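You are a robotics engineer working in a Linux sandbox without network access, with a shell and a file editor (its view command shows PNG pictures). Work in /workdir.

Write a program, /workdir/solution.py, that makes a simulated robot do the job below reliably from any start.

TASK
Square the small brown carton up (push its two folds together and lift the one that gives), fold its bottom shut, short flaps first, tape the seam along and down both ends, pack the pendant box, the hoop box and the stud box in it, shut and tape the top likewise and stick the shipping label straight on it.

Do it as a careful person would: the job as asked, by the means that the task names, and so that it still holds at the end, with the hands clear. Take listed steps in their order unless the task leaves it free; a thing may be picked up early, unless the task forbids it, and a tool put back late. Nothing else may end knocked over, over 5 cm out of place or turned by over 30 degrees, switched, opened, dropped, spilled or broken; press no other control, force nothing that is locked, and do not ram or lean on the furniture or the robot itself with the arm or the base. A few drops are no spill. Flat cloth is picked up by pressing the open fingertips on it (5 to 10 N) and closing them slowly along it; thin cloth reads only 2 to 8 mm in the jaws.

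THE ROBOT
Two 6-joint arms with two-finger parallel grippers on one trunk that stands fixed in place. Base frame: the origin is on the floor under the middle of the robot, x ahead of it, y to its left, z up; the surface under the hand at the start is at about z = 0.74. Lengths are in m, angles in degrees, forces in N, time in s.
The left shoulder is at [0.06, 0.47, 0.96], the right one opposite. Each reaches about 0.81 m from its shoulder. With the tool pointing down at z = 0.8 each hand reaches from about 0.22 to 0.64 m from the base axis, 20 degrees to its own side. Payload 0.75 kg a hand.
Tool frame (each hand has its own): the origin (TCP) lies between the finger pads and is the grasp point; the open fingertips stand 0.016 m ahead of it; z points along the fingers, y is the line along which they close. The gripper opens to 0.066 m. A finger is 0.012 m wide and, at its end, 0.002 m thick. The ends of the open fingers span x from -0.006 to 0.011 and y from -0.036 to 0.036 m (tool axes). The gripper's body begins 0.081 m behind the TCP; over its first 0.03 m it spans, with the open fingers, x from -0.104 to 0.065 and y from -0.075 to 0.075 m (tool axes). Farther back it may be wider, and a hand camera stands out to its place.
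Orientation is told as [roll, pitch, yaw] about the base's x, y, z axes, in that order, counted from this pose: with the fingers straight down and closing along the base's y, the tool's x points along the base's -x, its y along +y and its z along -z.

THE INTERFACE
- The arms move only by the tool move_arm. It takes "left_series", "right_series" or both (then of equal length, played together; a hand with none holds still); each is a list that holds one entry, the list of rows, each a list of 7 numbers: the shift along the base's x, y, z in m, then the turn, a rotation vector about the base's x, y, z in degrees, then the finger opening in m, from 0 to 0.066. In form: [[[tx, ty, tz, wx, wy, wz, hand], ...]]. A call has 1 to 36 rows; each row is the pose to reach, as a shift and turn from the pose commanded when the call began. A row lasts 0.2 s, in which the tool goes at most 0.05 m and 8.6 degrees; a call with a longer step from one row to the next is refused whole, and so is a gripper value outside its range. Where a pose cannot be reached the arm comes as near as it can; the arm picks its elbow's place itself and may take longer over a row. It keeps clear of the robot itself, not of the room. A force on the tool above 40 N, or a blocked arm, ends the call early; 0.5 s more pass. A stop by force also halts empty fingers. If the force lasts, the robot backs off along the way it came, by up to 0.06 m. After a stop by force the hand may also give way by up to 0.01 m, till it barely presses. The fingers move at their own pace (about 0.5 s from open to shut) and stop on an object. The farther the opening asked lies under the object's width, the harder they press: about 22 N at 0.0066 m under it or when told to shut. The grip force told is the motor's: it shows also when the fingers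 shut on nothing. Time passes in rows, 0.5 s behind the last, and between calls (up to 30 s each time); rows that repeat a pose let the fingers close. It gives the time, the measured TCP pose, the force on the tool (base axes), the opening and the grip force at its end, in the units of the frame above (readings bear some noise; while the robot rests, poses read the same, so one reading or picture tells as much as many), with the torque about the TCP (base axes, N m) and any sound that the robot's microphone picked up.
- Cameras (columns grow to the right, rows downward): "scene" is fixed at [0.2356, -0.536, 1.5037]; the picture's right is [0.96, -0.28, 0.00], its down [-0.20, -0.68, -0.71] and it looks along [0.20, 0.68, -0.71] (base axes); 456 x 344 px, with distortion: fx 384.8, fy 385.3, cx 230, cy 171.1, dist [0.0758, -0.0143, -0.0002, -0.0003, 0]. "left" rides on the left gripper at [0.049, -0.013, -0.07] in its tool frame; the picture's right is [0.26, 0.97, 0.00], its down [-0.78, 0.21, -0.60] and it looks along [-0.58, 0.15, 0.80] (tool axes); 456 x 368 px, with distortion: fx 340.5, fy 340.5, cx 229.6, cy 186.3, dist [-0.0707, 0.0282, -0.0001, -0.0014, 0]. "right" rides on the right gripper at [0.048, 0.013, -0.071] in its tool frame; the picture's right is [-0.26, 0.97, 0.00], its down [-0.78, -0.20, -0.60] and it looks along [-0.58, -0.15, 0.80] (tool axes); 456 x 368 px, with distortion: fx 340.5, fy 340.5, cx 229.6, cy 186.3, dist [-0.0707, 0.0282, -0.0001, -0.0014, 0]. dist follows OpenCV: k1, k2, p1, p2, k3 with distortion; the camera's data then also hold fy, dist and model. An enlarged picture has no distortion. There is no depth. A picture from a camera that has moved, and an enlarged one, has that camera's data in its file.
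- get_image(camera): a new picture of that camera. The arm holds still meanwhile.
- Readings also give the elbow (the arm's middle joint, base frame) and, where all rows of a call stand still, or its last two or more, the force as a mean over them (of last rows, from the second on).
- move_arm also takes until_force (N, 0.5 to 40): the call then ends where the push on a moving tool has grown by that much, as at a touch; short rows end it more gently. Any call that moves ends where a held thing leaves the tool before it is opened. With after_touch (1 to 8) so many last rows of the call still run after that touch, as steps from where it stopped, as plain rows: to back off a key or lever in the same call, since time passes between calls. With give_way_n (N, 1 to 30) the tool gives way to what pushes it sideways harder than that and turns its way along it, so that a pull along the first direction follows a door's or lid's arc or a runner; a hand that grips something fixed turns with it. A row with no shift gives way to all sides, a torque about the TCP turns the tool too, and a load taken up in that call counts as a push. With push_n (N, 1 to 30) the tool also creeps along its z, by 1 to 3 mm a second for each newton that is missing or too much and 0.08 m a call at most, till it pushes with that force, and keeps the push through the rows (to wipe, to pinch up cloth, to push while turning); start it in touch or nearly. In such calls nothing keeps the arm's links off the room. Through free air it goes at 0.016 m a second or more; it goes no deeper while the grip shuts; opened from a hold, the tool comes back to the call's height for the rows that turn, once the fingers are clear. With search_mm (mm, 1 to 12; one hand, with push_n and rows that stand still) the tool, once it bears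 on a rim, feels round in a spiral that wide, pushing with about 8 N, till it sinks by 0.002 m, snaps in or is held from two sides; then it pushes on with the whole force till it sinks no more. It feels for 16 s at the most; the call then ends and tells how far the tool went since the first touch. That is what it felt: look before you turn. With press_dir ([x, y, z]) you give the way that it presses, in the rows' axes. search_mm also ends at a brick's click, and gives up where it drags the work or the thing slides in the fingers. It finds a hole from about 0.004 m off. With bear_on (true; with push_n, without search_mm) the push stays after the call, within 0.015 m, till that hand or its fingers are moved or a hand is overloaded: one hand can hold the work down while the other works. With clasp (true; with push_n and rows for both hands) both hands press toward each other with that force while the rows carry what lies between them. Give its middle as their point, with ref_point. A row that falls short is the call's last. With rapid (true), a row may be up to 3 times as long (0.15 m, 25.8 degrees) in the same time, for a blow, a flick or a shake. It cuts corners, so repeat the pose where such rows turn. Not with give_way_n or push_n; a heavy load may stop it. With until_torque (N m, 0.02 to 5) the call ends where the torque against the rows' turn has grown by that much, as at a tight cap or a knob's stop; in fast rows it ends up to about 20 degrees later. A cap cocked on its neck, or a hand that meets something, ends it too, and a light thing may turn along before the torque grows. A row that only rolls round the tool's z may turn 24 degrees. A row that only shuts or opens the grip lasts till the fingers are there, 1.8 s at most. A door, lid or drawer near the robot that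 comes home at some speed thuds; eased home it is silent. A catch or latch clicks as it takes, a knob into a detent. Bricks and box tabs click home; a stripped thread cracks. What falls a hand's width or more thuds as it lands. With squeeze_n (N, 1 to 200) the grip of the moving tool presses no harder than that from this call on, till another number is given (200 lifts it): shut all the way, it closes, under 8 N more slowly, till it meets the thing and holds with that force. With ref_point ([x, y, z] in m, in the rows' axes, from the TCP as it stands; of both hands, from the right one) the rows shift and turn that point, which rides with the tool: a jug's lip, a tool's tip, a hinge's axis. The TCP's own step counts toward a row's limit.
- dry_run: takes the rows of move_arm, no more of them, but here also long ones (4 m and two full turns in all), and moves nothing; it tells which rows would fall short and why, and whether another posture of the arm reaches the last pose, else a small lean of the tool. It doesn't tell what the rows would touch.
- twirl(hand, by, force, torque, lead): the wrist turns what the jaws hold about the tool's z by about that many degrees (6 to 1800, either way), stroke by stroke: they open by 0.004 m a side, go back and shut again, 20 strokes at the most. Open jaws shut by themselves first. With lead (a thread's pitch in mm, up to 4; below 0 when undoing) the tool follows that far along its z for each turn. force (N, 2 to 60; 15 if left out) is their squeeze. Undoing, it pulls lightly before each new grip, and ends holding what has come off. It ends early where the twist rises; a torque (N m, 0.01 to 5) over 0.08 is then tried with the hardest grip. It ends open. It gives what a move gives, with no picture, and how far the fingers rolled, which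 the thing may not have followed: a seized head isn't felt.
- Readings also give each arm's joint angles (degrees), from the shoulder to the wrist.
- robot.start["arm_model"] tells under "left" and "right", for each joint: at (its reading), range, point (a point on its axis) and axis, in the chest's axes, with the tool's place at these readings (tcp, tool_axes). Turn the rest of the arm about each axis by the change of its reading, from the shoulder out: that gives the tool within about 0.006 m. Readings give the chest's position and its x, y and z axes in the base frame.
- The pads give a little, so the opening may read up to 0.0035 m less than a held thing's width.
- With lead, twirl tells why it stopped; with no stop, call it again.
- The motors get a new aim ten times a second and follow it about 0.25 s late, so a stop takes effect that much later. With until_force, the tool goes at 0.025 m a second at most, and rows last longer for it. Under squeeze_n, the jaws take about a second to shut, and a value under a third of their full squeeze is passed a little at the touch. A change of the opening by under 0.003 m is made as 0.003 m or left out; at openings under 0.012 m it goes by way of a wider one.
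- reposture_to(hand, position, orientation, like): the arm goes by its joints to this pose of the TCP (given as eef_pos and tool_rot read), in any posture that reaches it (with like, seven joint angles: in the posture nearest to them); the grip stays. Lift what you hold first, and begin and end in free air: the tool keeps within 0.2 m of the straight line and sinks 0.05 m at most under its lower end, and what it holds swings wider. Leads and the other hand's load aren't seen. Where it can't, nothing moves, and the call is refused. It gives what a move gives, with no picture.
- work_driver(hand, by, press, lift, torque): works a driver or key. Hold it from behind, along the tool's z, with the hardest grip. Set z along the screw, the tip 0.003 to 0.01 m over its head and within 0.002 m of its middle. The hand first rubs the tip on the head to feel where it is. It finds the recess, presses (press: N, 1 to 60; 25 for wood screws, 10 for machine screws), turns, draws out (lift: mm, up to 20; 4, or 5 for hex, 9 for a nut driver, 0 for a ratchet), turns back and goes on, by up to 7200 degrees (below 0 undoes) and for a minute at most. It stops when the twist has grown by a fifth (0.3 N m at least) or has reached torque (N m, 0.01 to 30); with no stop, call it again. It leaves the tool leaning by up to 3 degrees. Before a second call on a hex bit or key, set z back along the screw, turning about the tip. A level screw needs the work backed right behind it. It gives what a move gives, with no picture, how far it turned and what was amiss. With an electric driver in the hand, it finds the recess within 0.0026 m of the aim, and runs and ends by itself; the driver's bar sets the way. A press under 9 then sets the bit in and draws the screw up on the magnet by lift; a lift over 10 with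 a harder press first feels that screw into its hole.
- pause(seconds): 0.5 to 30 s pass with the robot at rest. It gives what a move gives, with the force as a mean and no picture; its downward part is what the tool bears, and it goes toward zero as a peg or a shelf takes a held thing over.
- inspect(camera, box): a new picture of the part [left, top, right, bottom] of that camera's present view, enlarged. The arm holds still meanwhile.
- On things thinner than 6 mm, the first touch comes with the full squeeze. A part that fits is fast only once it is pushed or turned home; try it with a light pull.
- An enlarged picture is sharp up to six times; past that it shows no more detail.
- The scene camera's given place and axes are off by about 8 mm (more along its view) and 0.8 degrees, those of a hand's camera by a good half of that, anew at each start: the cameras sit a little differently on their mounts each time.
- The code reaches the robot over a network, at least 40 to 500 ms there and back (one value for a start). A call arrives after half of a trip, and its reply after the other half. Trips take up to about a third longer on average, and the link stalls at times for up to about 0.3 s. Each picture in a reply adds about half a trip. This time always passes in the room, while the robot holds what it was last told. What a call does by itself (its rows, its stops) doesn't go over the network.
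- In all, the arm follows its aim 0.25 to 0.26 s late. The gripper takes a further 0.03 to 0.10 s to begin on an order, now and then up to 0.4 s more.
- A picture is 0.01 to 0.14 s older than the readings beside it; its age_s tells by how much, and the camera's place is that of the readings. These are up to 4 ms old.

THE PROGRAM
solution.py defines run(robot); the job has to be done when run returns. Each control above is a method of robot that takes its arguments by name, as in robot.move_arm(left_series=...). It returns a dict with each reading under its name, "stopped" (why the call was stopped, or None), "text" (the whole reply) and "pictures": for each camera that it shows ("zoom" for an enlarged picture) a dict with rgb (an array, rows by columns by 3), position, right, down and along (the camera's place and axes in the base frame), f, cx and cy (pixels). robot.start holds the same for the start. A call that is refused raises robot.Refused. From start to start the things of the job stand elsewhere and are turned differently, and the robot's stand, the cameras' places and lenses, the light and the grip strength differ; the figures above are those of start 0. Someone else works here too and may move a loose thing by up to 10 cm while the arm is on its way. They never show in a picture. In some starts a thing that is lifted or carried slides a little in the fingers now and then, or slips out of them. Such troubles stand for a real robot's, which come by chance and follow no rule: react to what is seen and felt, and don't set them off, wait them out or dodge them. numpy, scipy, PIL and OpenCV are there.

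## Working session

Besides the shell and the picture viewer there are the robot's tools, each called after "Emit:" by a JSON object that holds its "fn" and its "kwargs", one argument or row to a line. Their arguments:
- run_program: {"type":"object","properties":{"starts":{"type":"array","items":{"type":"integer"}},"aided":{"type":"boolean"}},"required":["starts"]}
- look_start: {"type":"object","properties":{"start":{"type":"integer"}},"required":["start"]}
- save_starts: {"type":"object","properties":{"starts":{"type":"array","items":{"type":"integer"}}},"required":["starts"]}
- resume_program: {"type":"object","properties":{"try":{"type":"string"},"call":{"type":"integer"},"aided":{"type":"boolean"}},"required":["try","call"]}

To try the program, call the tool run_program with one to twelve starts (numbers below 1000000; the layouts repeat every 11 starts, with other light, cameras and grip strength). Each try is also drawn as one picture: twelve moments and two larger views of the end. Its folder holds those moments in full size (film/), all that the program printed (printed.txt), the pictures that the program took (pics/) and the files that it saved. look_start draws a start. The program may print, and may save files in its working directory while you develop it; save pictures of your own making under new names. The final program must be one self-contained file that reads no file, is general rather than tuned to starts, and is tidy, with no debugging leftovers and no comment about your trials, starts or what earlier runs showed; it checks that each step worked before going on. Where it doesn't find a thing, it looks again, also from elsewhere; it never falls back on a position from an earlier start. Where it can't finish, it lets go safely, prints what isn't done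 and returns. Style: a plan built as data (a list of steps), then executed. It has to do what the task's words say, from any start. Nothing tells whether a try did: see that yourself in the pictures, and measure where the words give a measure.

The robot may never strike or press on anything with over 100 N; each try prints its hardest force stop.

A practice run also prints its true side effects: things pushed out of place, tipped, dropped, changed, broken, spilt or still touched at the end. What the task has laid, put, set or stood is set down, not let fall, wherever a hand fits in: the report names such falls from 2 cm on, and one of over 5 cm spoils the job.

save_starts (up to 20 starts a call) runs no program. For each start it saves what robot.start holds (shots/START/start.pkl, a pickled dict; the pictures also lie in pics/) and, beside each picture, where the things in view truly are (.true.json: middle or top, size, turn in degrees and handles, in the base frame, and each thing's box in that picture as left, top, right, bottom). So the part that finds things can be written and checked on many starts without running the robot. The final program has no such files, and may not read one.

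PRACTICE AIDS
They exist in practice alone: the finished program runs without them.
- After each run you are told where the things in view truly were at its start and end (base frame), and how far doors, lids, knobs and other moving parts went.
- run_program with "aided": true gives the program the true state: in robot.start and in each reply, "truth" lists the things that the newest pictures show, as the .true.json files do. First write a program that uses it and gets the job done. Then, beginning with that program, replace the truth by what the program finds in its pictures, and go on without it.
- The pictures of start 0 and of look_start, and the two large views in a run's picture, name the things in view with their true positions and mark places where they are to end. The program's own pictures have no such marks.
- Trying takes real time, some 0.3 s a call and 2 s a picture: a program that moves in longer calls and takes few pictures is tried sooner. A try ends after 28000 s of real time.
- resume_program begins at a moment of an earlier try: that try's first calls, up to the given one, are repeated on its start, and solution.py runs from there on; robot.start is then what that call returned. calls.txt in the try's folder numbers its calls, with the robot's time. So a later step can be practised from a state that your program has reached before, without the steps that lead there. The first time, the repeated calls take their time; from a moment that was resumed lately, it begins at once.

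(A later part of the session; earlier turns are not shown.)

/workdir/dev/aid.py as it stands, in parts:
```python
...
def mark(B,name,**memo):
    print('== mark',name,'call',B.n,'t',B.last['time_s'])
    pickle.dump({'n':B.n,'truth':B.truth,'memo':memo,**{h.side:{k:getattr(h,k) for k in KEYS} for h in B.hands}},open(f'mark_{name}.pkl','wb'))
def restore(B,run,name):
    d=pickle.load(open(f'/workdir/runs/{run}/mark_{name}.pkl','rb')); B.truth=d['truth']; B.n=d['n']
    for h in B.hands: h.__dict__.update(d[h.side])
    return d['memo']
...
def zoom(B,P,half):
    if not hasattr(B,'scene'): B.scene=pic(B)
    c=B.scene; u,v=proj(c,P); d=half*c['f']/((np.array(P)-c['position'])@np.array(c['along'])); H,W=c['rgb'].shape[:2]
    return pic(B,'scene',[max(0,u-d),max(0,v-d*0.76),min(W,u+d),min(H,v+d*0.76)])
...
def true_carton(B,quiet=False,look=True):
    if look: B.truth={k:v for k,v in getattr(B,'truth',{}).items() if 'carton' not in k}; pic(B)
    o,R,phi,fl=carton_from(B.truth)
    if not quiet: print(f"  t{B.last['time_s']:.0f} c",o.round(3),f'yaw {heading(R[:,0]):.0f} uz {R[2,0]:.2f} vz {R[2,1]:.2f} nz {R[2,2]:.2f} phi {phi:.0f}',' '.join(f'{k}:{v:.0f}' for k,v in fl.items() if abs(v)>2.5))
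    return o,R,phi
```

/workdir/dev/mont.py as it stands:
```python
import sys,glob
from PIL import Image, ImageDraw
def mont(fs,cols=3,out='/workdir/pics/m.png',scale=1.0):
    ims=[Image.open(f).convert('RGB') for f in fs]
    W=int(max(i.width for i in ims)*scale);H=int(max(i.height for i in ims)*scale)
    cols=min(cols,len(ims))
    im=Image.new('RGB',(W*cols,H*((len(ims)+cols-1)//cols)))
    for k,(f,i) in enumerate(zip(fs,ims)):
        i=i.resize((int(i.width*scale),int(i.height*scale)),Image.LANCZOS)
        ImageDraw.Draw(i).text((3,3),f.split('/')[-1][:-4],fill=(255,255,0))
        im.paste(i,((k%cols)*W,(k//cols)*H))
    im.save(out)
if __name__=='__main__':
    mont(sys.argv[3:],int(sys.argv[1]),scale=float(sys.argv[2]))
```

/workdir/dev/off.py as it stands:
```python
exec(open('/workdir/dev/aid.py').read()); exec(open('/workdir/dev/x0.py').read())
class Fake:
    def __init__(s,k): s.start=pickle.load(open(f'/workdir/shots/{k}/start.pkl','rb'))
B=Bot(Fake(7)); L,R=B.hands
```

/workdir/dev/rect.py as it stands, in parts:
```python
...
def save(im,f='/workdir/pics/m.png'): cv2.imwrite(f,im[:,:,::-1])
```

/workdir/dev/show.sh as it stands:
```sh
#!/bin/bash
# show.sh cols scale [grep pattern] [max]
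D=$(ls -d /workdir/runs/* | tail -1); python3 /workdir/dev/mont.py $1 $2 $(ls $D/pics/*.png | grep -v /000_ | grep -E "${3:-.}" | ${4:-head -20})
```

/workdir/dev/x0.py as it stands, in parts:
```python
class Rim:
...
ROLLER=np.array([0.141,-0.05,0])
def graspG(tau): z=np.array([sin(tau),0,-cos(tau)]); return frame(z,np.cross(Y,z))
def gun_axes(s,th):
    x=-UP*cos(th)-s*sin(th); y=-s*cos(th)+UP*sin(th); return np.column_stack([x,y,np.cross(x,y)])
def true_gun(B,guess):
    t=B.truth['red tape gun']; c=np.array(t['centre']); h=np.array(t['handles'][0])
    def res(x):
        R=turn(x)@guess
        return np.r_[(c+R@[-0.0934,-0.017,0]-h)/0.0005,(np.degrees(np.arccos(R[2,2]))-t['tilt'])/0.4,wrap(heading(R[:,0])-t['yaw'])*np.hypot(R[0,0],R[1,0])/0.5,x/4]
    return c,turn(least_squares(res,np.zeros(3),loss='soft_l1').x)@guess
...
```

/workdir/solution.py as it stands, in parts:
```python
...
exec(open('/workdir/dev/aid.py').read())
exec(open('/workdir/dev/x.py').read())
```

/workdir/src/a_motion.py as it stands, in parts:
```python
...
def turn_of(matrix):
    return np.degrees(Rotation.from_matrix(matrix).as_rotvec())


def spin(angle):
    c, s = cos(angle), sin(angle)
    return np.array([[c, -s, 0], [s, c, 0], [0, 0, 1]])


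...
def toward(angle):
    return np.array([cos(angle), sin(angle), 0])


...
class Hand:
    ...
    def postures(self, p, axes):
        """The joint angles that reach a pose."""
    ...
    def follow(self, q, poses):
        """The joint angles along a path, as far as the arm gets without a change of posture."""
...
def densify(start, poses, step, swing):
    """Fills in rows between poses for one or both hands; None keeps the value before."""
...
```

View /workdir/pics/m.png

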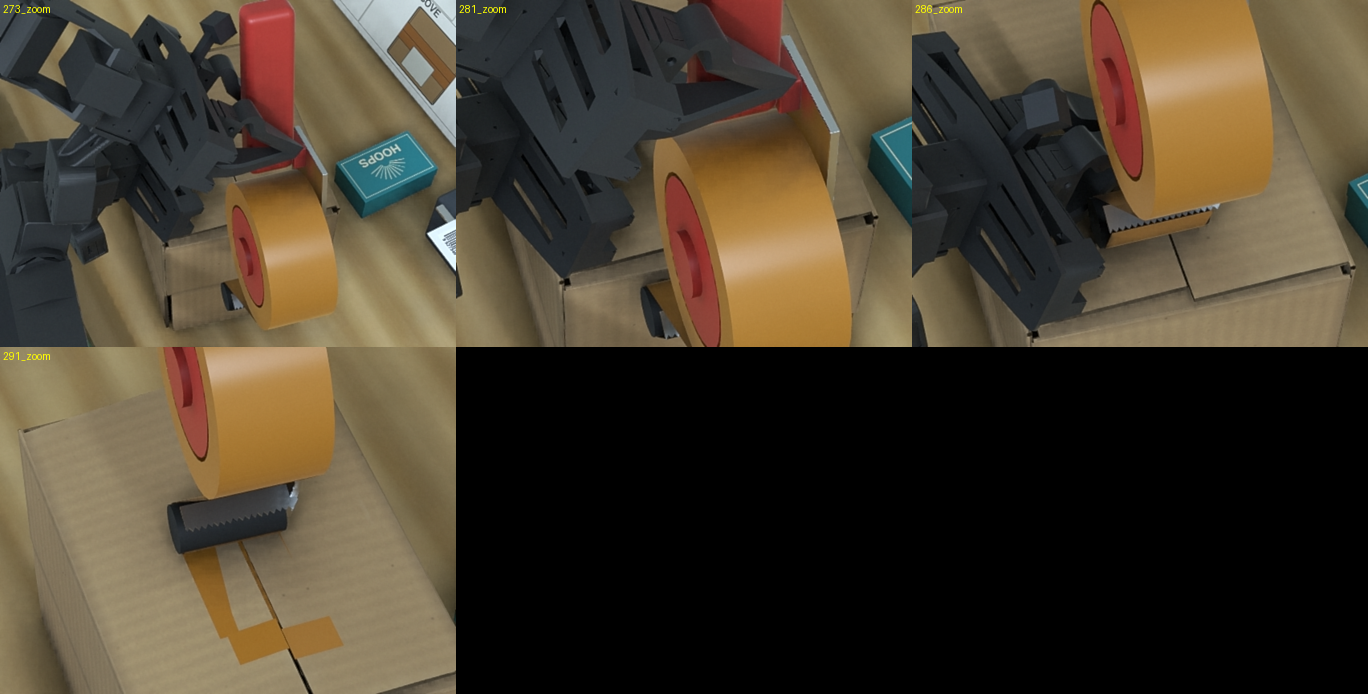

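```bash
cd /workdir
python3 - <<'EOF'
from PIL import Image
a=Image.open('/workdir/runs/053_start7/pics/286_zoom.png'); b=Image.open('/workdir/runs/053_start7/pics/291_zoom.png'); print(a.size)
W,H=a.size; m=Image.new('RGB',(1300,600))
m.paste(a.crop((W*.3,H*.4,W*.85,H*.95)).resize((650,500),Image.LANCZOS),(0,0)); m.paste(b.crop((W*.3,H*.3,W*.85,H*.99)).resize((650,600),Image.LANCZOS),(650,0)); m.save('/workdir/pics/m.png')
EOF
cat > /tmp/o.py <<'EOF'
exec(open('/workdir/dev/off.py').read())
m=restore(B,'053_start7','mid'); t,Gt=m['t'],m['Gt']; print(L.q)
c=np.array([0.372,0.099,0.9035]); u=toward(-99)
def at(a,z,th): G=gun_axes(-u,th); return c+a*u+(0.006+z)*UP+G@(t-ROLLER),G@Gt
for th in (0,15,30,45,60):
    print(th,*[ [q[3:].round().astype(int).tolist() for q in L.postures(*at(a,z,th))][:1] for a,z in ((0.05,.012),(0,.012),(-.05,.012),(-.1,.012),(-.117,-.04))])
EOF
python3 /tmp/o.py; grep -n -i "heard" -r runs/053_start7/printed.txt
```

```text
(456, 347)
[  51.535  -10.295  110.496  -33.894   31.329 -106.933]
0 [[-48, 72, -109]] [[-48, 66, -108]] [[-48, 62, -108]] [[-47, 57, -111]] [[-53, 49, -103]]
15 [[-45, 54, -98]] [[-44, 50, -100]] [[-42, 46, -105]] [[-36, 41, -113]] [[-43, 32, -106]]
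30 [[-44, 35, -88]] [[-38, 31, -96]] [[-27, 27, -111]] [[-8, 24, -134]] [[0, 14, -143]]
45 [[-49, 13, -75]] [[-13, 9, -114]] [[38, 13, -169]] [[59, 22, 165]] [[87, 23, 133]]
60 [[158, 12, 86]] [[124, 18, 116]] [[106, 28, 128]] [[96, 40, 132]] [[106, 46, 114]]
10:   # heard: rip
```

View /workdir/pics/m.png

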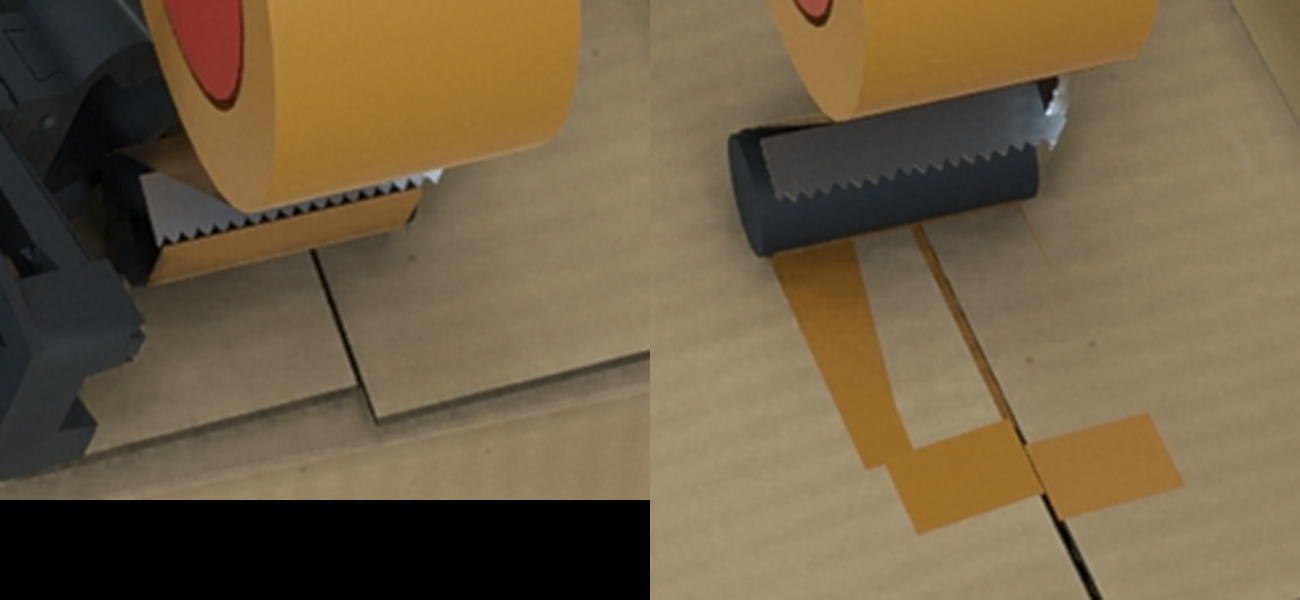

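```bash
cd /workdir; cat > dev/x.py <<'EOF'
exec(open('/workdir/dev/x0.py').read())
def run(robot):
    B=Bot(robot); L,R=B.hands; m=restore(B,'052_start7','ready'); t,Gt=m['t'],m['Gt']
    K=Rim(B,0.9035)
    def at(u,z,th,n=0): G=gun_axes(-K.u,th); return K.c+u*K.u+n*K.n+(0.006+z)*UP+G@(t-ROLLER),G@Gt
    B.hop(L,[q for q in L.postures(*at(0.145,0,8)) if q[4]>0][0]); B.fly(L,at(0.135,-0.018,8)); B.fly(L,at(0.128,-0.018,8)); print(L)
    def step(*a,look=0):
        B.go(L,*[at(*k) for k in a],step=0.005,swing=2); pic(B); c,G=true_gun(B,L.rot@Gt.T); r=c+G@ROLLER-K.c
        print(a[-1],'roller u %.4f n %.4f z %.4f'%(r@K.u,r@K.n,r[2]-0.006),'G',turn_of(G@gun_axes(-K.u,a[-1][2]).T).round(),L); true_carton(B,look=False)
        if look: zoom(B,K.c+a[-1][0]*0.8*K.u,0.09)
    step((0.10,-0.018,8,0.012)); step((0.085,-0.018,8,0.022)); step((0.085,-0.008,10,0.022),look=1); step((0.09,-0.006,12,0.02),(0.088,-0.008,15,0.012),look=1); step((0.07,-0.014,18,0.005),(0.05,-0.014,22,0.005),look=1)
    mark(B,'ontop',t=t,Gt=Gt)
    B.go(R,(R.p-0.01*K.n+0.02*UP,),(R.p-0.1*K.n+0.02*UP+0.02*K.u,),step=0.012); B.go(R,(R.p+[0,-0.2,0],))
    step((0.0,-0.014,22),look=1); step((-0.07,-0.014,22),look=1)
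    mark(B,'mid',t=t,Gt=Gt)
EOF
```

```text
(no output)
```

Emit:
{"fn": "resume_program", "kwargs": {
  "try": "052_start7",
  "call": 230,
  "aided": true
}}

```text
start 7: the program ran to its end; ended at 311 s after 26 calls; force stops 0; side effects: order carton is still touched; tape gun is still touched; picture: runs/054_start7/film.png
truly, at the start (base frame, m): pendant box middle [0.26, -0.044, 0.757], turned 0.0 degrees; small brown carton inside top [0.33, 0.275, 0.818], turned -90.0 degrees; hoop box middle [0.549, 0.082, 0.757], turned -180.0 degrees; stud box middle [0.413, -0.146, 0.757], turned 34.0 degrees; shipping label middle [0.563, -0.05, 0.815], turned -90.0 degrees; small brown carton right wall middle [0.37, 0.1, 0.744], turned to 2.0 degrees (shut 90.0, open 0.0); small brown carton left wall middle [0.37, 0.3, 0.748], turned to 2.0 degrees (shut 90.0, open 0.0); small brown carton back wall middle [0.37, 0.125, 0.751], turned to 178.0 degrees (shut 90.0, open 0.0); small brown carton right bottom flap middle [0.29, 0.1, 0.744], turned to -0.0 degrees (shut 90.0, open 0.0); small brown carton left top flap middle [0.45, 0.3, 0.748], turned to 0.0 degrees (shut 90.0, open 0.0); small brown carton front top flap middle [0.454, 0.275, 0.742], turned to 0.0 degrees (shut 90.0, open 0.0); small brown carton back bottom flap middle [0.286, 0.125, 0.751], turned to 0.0 degrees (shut 90.0, open 0.0); small brown carton right top flap middle [0.45, 0.1, 0.744], turned to -0.0 degrees (shut 90.0, open 0.0); small brown carton left bottom flap middle [0.29, 0.3, 0.748], turned to 0.0 degrees (shut 90.0, open 0.0); small brown carton back top flap middle [0.454, 0.125, 0.751], turned to 0.0 degrees (shut 90.0, open 0.0); small brown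 carton front bottom flap middle [0.286, 0.275, 0.742], turned to 0.0 degrees (shut 90.0, open 0.0)
truly, at the end (base frame, m): small brown carton middle [0.233, 0.24, 0.861], turned -55.0 degrees; hoop box middle [0.549, 0.082, 0.757], turned -180.0 degrees; shipping label middle [0.563, -0.05, 0.815], turned -90.0 degrees; red tape gun middle [0.378, 0.19, 1.048], turned -104.0 degrees; small brown carton back bottom flap middle [0.334, 0.312, 0.931], turned to 50.8 degrees (shut 90.0, open 0.0); small brown carton right bottom flap middle [0.333, 0.232, 0.905], turned to 87.0 degrees (shut 90.0, open 0.0); small brown carton front bottom flap middle [0.257, 0.257, 0.931], turned to 50.9 degrees (shut 90.0, open 0.0); small brown carton right wall middle [0.355, 0.201, 0.861], turned to 89.9 degrees (shut 90.0, open 0.0); small brown carton back wall middle [0.359, 0.329, 0.861], turned to 90.1 degrees (shut 90.0, open 0.0); small brown carton left bottom flap middle [0.259, 0.336, 0.905], turned to 87.0 degrees (shut 90.0, open 0.0); small brown carton right top flap middle [0.355, 0.201, 0.782], turned to -0.0 degrees (shut 90.0, open 0.0); small brown carton front top flap middle [0.234, 0.24, 0.778], turned to 0.6 degrees (shut 90.0, open 0.0); black fan pendant middle [0.505, -0.315, 0.77], turned -90.0 degrees; label feeder middle [0.601, -0.05, 0.777], turned -90.0 degrees; gold fan pendant middle [0.541, -0.315, 0.77], turned -90.0 degrees; copper fan pendant middle [0.577, -0.315, 0.77], turned -90.0 degrees
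truly, parts that move: small brown carton right wall turns from 90 (shut) to 0 (open) degrees: 2 at the start, 2 to 89.9 on the way, 89.9 at the end; small brown carton left wall turns from 90 (shut) to 0 (open) degrees: 2 at the start, 2 to 2 on the way, 2 at the end; small brown carton back wall turns from 90 (shut) to 0 (open) degrees: 178 at the start, 90.1 to 178 on the way, 90.1 at the end; small brown carton right bottom flap turns from 90 (shut) to 0 (open) degrees: -0 at the start, -0 to 89.7 on the way, 87 at the end; small brown carton left top flap turns from 90 (shut) to 0 (open) degrees: 0 at the start, 0 to 0 on the way, 0 at the end; small brown carton front top flap turns from 90 (shut) to 0 (open) degrees: 0 at the start, 0 to 4 on the way, 0.6 at the end; small brown carton back bottom flap turns from 90 (shut) to 0 (open) degrees: 0 at the start, 0 to 89.6 on the way, 50.8 at the end; small brown carton right top flap turns from 90 (shut) to 0 (open) degrees: -0 at the start, -0 to -0 on the way, -0 at the end
  t284 c [0.376 0.106 0.861] yaw -103 uz -0.00 vz -1.00 nz -0.00 phi 87 bB:90 fB:88 lB:90 rB:90
l [ 0.346 -0.028  1.082] lag [1 0 1] F [  3 -14  -2] w 0.0217
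(0.1, -0.018, 8, 0.012) roller u 0.1167 n -0.0064 z -0.0178 G [-1.  2. -1.] l [ 0.351 -0.011  1.081] lag [-12  -8   1] F [  2 -16  -2] w 0.0217
  t290 c [0.376 0.106 0.861] yaw -103 uz -0.00 vz -1.00 nz -0.00 phi 87 bB:90 fB:88 lB:90 rB:90
   # heard: rip
(0.085, -0.018, 8, 0.022) roller u 0.1157 n -0.0001 z -0.0178 G [-4.  3. -1.] l [ 0.359 -0.004  1.081] lag [-17 -13   1] F [  1 -17  -3] w 0.0220
  t292 c [0.376 0.107 0.861] yaw -103 uz -0.00 vz -1.00 nz -0.00 phi 87 bB:90 fB:88 lB:90 rB:90
(0.085, -0.008, 10, 0.022) roller u 0.1144 n 0.0022 z -0.0084 G [-4.  3.  0.] l [0.363 0.004 1.09 ] lag [-14 -12   0] F [  2 -16  -5] w 0.0220
  t293 c [0.376 0.11  0.861] yaw -102 uz -0.00 vz -1.00 nz -0.00 phi 87 bB:90 fB:88 lB:90 rB:90
(0.088, -0.008, 15, 0.012) roller u 0.1112 n -0.0005 z -0.0021 G [-4.  2. -1.] l [0.361 0.023 1.095] lag [-9 -8  5] F [  4 -14   0] w 0.0220
  t295 c [0.377 0.11  0.861] yaw -102 uz -0.00 vz -1.00 nz -0.00 phi 87 bB:90 fB:88 lB:90 rB:90
   # heard: rip
(0.05, -0.014, 22, 0.005) roller u 0.0660 n -0.0075 z -0.0104 G [-2.  3. -0.] l [0.372 0.088 1.085] lag [-6 -5  4] F [  3 -12  -4] w 0.0220
  t299 c [0.386 0.151 0.862] yaw -102 uz -0.03 vz -1.00 nz 0.00 phi 88 bB:89 fB:88 lB:90 rB:90
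== mark ontop call 248 t 298.8
   # heard: rip
(0.0, -0.014, 22) roller u 0.0008 n -0.0070 z -0.0130 G [ 0.  1. -0.] l [0.382 0.143 1.085] lag [-3  1  4] F [ 4 -8 -5] w 0.0217
  t307 c [0.313 0.208 0.86 ] yaw -82 uz 0.05 vz -0.99 nz 0.11 phi 90 bB:51 fB:51 lB:87 rB:87
(-0.07, -0.014, 22) roller u -0.0680 n -0.0052 z -0.0109 G [-0.  1.  1.] l [0.398 0.212 1.087] lag [-3  2  6] F [ 5 -7 -3] w 0.0217
  t311 c [0.329 0.267 0.859] yaw -63 uz 0.12 vz -0.99 nz 0.07 phi 90 bB:51 fB:51 lB:87 rB:87
== mark mid call 256 t 310.6
```

```bash
cd /workdir; dev/show.sh 3 1.0 'zoom' 'tail -5'
```

```text
(no output)
```

View /workdir/pics/m.png

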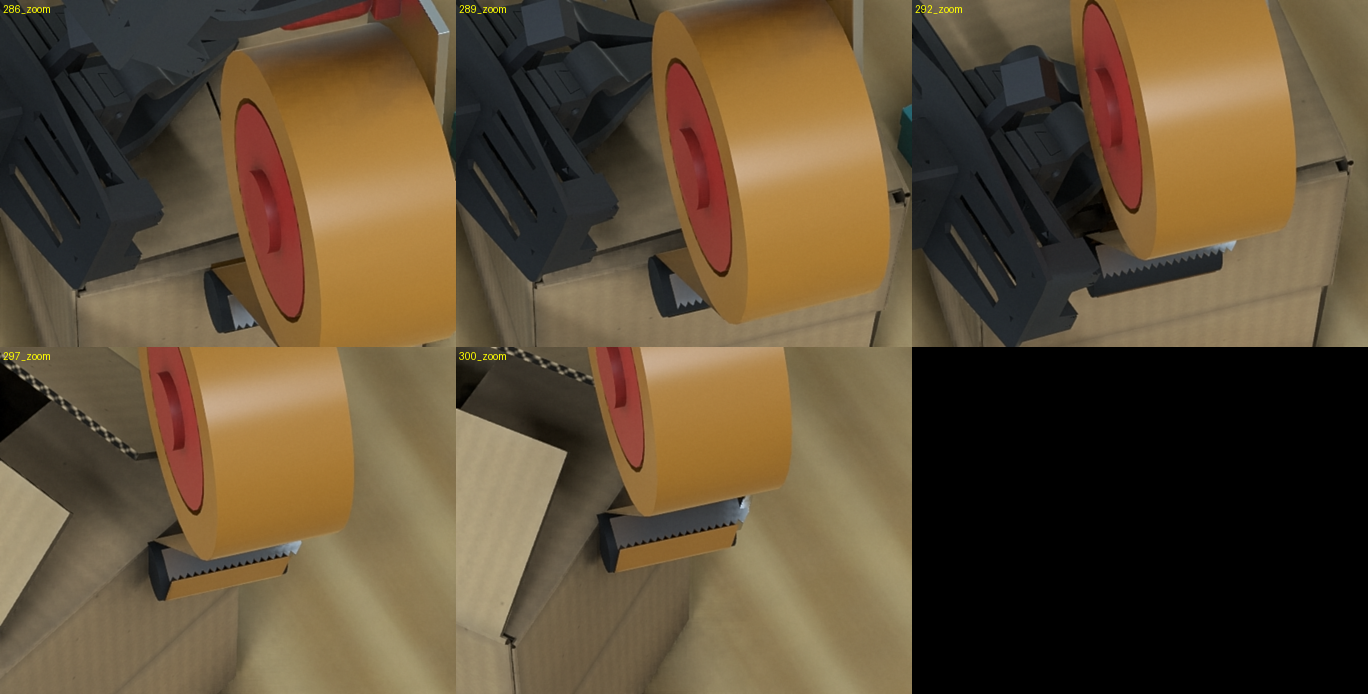

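```bash
cd /workdir
python3 - <<'EOF'
s=open('/workdir/dev/x.py').read()
a=s.index("    step((0.10,-0.018,8,0.012))")
s=s[:a]+'''    B.go(R,(R.p-0.012*UP,),step=0.004); print(R)
    step((0.10,-0.018,8,0.012),(0.085,-0.018,8,0.022)); step((0.085,-0.004,9,0.022)); step((0.092,0.008,10,0.018)); step((0.094,0.014,12,0.01),look=1); step((0.09,0.005,13,0.008),(0.088,-0.012,14,0.005)); step((0.05,-0.014,22,0.005),look=1)
    mark(B,'ontop',t=t,Gt=Gt)
    B.go(R,(R.p+0.032*UP,),(R.p-0.1*K.n+0.032*UP+0.02*K.u,),step=0.012); B.go(R,(R.p+[0,-0.2,0],))
    step((0.0,-0.014,22),look=1); step((-0.07,-0.014,22),look=1)
    mark(B,'mid',t=t,Gt=Gt)
'''
open('/workdir/dev/x.py','w').write(s)
EOF
```

```text
(no output)
```

Emit:
{"fn": "resume_program", "kwargs": {
  "try": "052_start7",
  "call": 230,
  "aided": true
}}

```text
start 7: the program ran to its end; ended at 315 s after 28 calls; force stops 0; side effects: tape gun is still touched; picture: runs/055_start7/film.png
truly, at the start (base frame, m): pendant box middle [0.26, -0.044, 0.757], turned 0.0 degrees; small brown carton inside top [0.33, 0.275, 0.818], turned -90.0 degrees; hoop box middle [0.549, 0.082, 0.757], turned -180.0 degrees; stud box middle [0.413, -0.146, 0.757], turned 34.0 degrees; shipping label middle [0.563, -0.05, 0.815], turned -90.0 degrees; small brown carton right wall middle [0.37, 0.1, 0.744], turned to 2.0 degrees (shut 90.0, open 0.0); small brown carton left wall middle [0.37, 0.3, 0.748], turned to 2.0 degrees (shut 90.0, open 0.0); small brown carton back wall middle [0.37, 0.125, 0.751], turned to 178.0 degrees (shut 90.0, open 0.0); small brown carton right bottom flap middle [0.29, 0.1, 0.744], turned to -0.0 degrees (shut 90.0, open 0.0); small brown carton left top flap middle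 [0.45, 0.3, 0.748], turned to 0.0 degrees (shut 90.0, open 0.0); small brown carton front top flap middle [0.454, 0.275, 0.742], turned to 0.0 degrees (shut 90.0, open 0.0); small brown carton back bottom flap middle [0.286, 0.125, 0.751], turned to 0.0 degrees (shut 90.0, open 0.0); small brown carton right top flap middle [0.45, 0.1, 0.744], turned to -0.0 degrees (shut 90.0, open 0.0); small brown carton left bottom flap middle [0.29, 0.3, 0.748], turned to 0.0 degrees (shut 90.0, open 0.0); small brown carton back top flap middle [0.454, 0.125, 0.751], turned to 0.0 degrees (shut 90.0, open 0.0); small brown carton front bottom flap middle [0.286, 0.275, 0.742], turned to 0.0 degrees (shut 90.0, open 0.0)
truly, at the end (base frame, m): small brown carton middle [0.291, 0.136, 0.861], turned -102.0 degrees; small brown carton inside top [0.366, 0.12, 0.901], turned -102.0 degrees; hoop box middle [0.549, 0.082, 0.757], turned -180.0 degrees; shipping label middle [0.563, -0.05, 0.815], turned -90.0 degrees; red tape gun middle [0.377, 0.185, 1.07], turned -101.0 degrees; small brown carton right wall middle [0.345, 0.017, 0.861], turned to 87.4 degrees (shut 90.0, open 0.0); small brown carton right bottom flap middle [0.354, 0.054, 0.903], turned to 90.0 degrees (shut 90.0, open 0.0); small brown carton right top flap middle [0.345, 0.017, 0.782], turned to -0.0 degrees (shut 90.0, open 0.0); small brown carton left bottom flap middle [0.377, 0.179, 0.903], turned to 90.0 degrees (shut 90.0, open 0.0); small brown carton front bottom flap middle [0.329, 0.128, 0.907], turned to 90.3 degrees (shut 90.0, open 0.0); small brown carton back bottom flap middle [0.403, 0.106, 0.907], turned to 90.3 degrees (shut 90.0, open 0.0); small brown carton left wall middle [0.387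, 0.216, 0.861], turned to 87.4 degrees (shut 90.0, open 0.0); small brown carton back wall middle [0.44, 0.098, 0.861], turned to 92.6 degrees (shut 90.0, open 0.0); small brown carton front top flap middle [0.292, 0.136, 0.778], turned to 0.6 degrees (shut 90.0, open 0.0); black fan pendant middle [0.505, -0.315, 0.77], turned -90.0 degrees; label feeder middle [0.601, -0.05, 0.777], turned -90.0 degrees
truly, parts that move: small brown carton right wall turns from 90 (shut) to 0 (open) degrees: 2 at the start, 2 to 87.4 on the way, 87.4 at the end; small brown carton left wall turns from 90 (shut) to 0 (open) degrees: 2 at the start, 2 to 87.4 on the way, 87.4 at the end; small brown carton back wall turns from 90 (shut) to 0 (open) degrees: 178 at the start, 92.6 to 178 on the way, 92.6 at the end; small brown carton right bottom flap turns from 90 (shut) to 0 (open) degrees: -0 at the start, -0 to 90 on the way, 90 at the end; small brown carton left top flap turns from 90 (shut) to 0 (open) degrees: 0 at the start, 0 to 0 on the way, 0 at the end; small brown carton front top flap turns from 90 (shut) to 0 (open) degrees: 0 at the start, -1.6 to 0.6 on the way, 0.6 at the end; small brown carton back bottom flap turns from 90 (shut) to 0 (open) degrees: 0 at the start, 0 to 90.3 on the way, 90.3 at the end; small brown carton right top flap turns from 90 (shut) to 0 (open) degrees: -0 at the start, -0 to -0 on the way, -0 at the end
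  t284 c [0.376 0.106 0.861] yaw -103 uz -0.00 vz -1.00 nz -0.00 phi 87 bB:90 fB:88 lB:90 rB:90
l [ 0.346 -0.028  1.082] lag [1 0 1] F [  3 -14  -2] w 0.0217
r [0.374 0.094 0.917] lag [ 0  4 24] F [ -4 -11  15] w 0.0000
   # heard: rip
(0.085, -0.018, 8, 0.022) roller u 0.1156 n -0.0002 z -0.0178 G [-4.  3. -1.] l [ 0.359 -0.003  1.081] lag [-17 -13   1] F [  1 -17  -3] w 0.0220
  t292 c [0.379 0.107 0.861] yaw -103 uz 0.00 vz -1.00 nz -0.00 phi 87 bB:90 fB:90 lB:90 rB:90
   # heard: rip
(0.085, -0.004, 9, 0.022) roller u 0.1108 n 0.0052 z 0.0038 G [-4.  3. -0.] l [0.365 0.003 1.101] lag [-12 -10   7] F [-1 -5 -7] w 0.0220
  t293 c [0.379 0.107 0.861] yaw -103 uz -0.00 vz -1.00 nz -0.00 phi 87 bB:90 fB:90 lB:90 rB:90
(0.092, 0.008, 10, 0.018) roller u 0.0978 n 0.0081 z 0.0118 G [-0.  1.  1.] l [0.367 0.009 1.111] lag [-5 -1  5] F [ 0 -2 -8] w 0.0220
  t295 c [0.379 0.107 0.861] yaw -103 uz -0.00 vz -1.00 nz -0.00 phi 87 bB:90 fB:90 lB:90 rB:90
(0.094, 0.014, 12, 0.01) roller u 0.0972 n -0.0011 z 0.0132 G [0. 2. 1.] l [0.362 0.015 1.112] lag [-3 -1  0] F [  4 -13  -1] w 0.0217
  t296 c [0.379 0.107 0.861] yaw -103 uz -0.00 vz -1.00 nz -0.00 phi 87 bB:90 fB:90 lB:90 rB:90
(0.088, -0.012, 14, 0.005) roller u 0.0964 n 0.0035 z 0.0112 G [-2. -0. -1.] l [0.361 0.029 1.11 ] lag [-2 -1 24] F [ 2 -7  6] w 0.0217
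  t299 c [0.379 0.107 0.861] yaw -103 uz -0.00 vz -1.00 nz -0.00 phi 87 bB:90 bt:5 fB:90 lB:90 rB:90
   # heard: rip
(0.05, -0.014, 22, 0.005) roller u 0.0639 n 0.0009 z 0.0117 G [-3.  1. -1.] l [0.375 0.09  1.105] lag [-3 -2 24] F [ 2 -6  6] w 0.0217
  t303 c [0.378 0.107 0.861] yaw -103 uz -0.00 vz -1.00 nz -0.00 phi 87 bB:90 bt:4 fB:90 lB:90 rB:90
== mark ontop call 250 t 302.6
   # heard: rip, rip
(0.0, -0.014, 22) roller u 0.0135 n -0.0032 z 0.0116 G [-3.  1.  0.] l [0.382 0.141 1.106] lag [-3 -1 25] F [ 2 -7  6] w 0.0217
  t311 c [0.377 0.107 0.861] yaw -103 uz -0.00 vz -1.00 nz -0.00 phi 87 bB:90 bt:4 fB:90 lB:90 rB:90
   # heard: rip, rip, rip
(-0.07, -0.014, 22) roller u -0.0552 n -0.0024 z 0.0116 G [-3.  1.  0.] l [0.397 0.207 1.106] lag [-4 -3 25] F [ 0 -6  6] w 0.0217
  t315 c [0.377 0.107 0.861] yaw -103 uz -0.00 vz -1.00 nz -0.00 phi 87 bB:90 bt:4 fB:90 lB:90 rB:90
== mark mid call 258 t 314.8
```

```bash
cd /workdir; dev/show.sh 2 1.2 'zoom' 'tail -4'
```

```text
(no output)
```

View /workdir/pics/m.png

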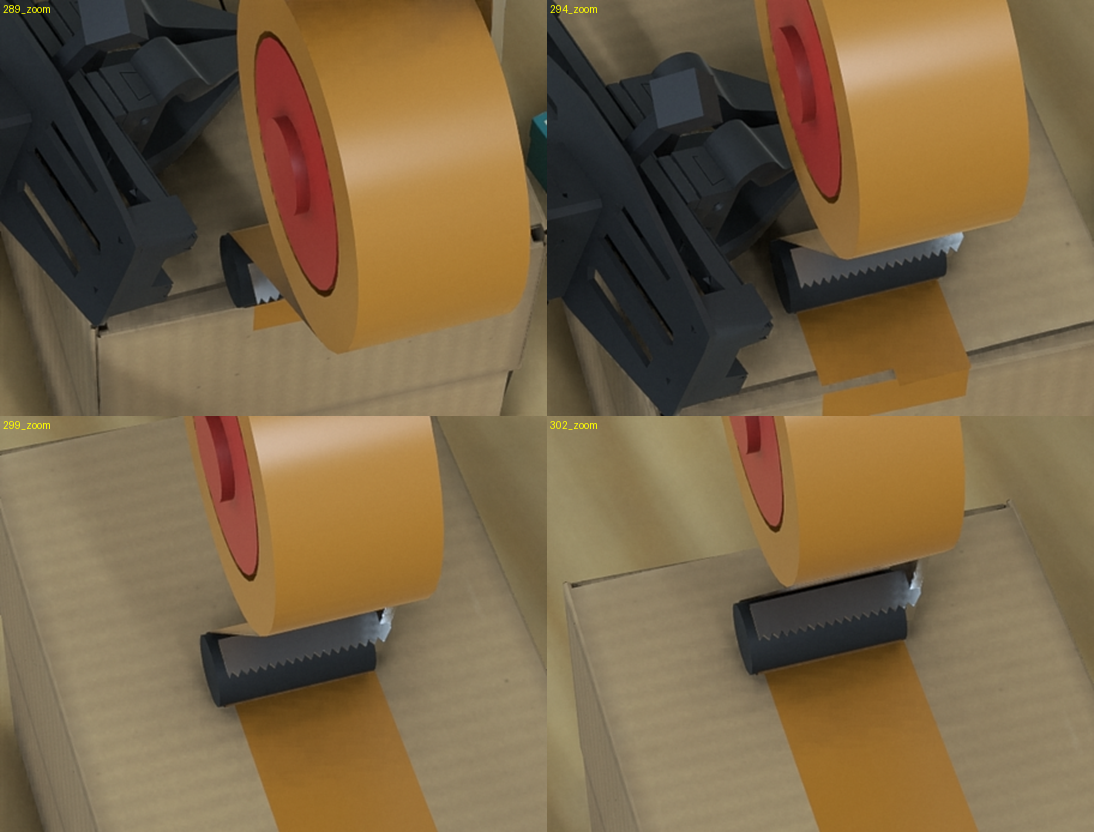

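```bash
cd /workdir; cp dev/x.py dev/x055.py
cat > /tmp/o.py <<'EOF'
exec(open('/workdir/dev/off.py').read())
def best(c,yaw,t,Gt,rim,end=55):
    u=toward(yaw); out=(-99,)
    for mid in (10,30,50,65):
        def at(a,z,th): G=gun_axes(-u,th); return np.r_[c,rim+0.006+z]+a*u+G@(t-ROLLER),G@Gt
        T=[at(.135,-.035,5),at(.09,-.035,5),at(.1,.01,8),at(.05,0,min(mid,30)),at(0,0,mid),at(-.1,0,max(end,mid)),at(-.12,.01,max(end,mid)),at(-.1,-.045,max(end,mid)),at(-.1,-.045,30)]
        D=densify([(*T[0],0)],[T],0.02,5)[0]
        for q in L.postures(*T[0]):
            P=np.array(L.follow(q,D))
            if len(P)<len(D): continue
            room=min((P-L.limits[:,0]).min(0)[3:].min(),(L.limits[:,1]-P).min(0)[3:].min(),abs(P[:,4]).min(),P[:,2].min()-30,163-P[:,2].max())
            out=max(out,(int(room),mid,int(np.sign(q[4]))))
    return out[0]
for name,t,Gt in (('cam40',[-.046,-.017,0],graspG(40)),('cam59',[-.073,-.022,-.015],graspG(59)),('blob38',[-.05,-.017,0],graspG(38)@spin(180))):
    print(name)
    for y in (0.06,0.12,0.18):
        print(' y',y,*[f"{yaw}:"+'/'.join(str(min(best((x,y),yaw,np.array(t),Gt,rim) for x in (0.32,0.39))) for rim in (0.9035,0.828)) for yaw in (-75,-90,-105,-120,-135,-150)])
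EOF
time python3 /tmp/o.py
```

```text
cam40
 y 0.06 -75:-99/-99 -90:-99/-99 -105:-99/-99 -120:-99/-99 -135:-99/-99 -150:-99/-99
 y 0.12 -75:-99/-99 -90:-99/-99 -105:-99/3 -120:-99/-99 -135:-99/-99 -150:-99/-99
 y 0.18 -75:-99/-99 -90:-99/-99 -105:-99/-99 -120:-99/-99 -135:-99/-99 -150:-99/-99
cam59
 y 0.06 -75:-99/-99 -90:-99/-99 -105:-99/-99 -120:-99/-99 -135:-99/-99 -150:-99/-99
 y 0.12 -75:-99/-99 -90:-99/-99 -105:-99/-99 -120:-99/-99 -135:-99/-99 -150:-99/-99
 y 0.18 -75:-99/-99 -90:-99/-99 -105:-99/-99 -120:-99/-99 -135:-99/-99 -150:-99/-99
blob38
 y 0.06 -75:-99/-99 -90:-99/-99 -105:-99/6 -120:18/1 -135:26/12 -150:4/10
 y 0.12 -75:-99/-99 -90:-99/-99 -105:15/-99 -120:22/3 -135:27/13 -150:10/8
 y 0.18 -75:-99/-99 -90:2/-99 -105:17/-99 -120:27/11 -135:24/11 -150:10/8
real	0m2.397s
user	0m2.528s
sys	0m0.028s
```

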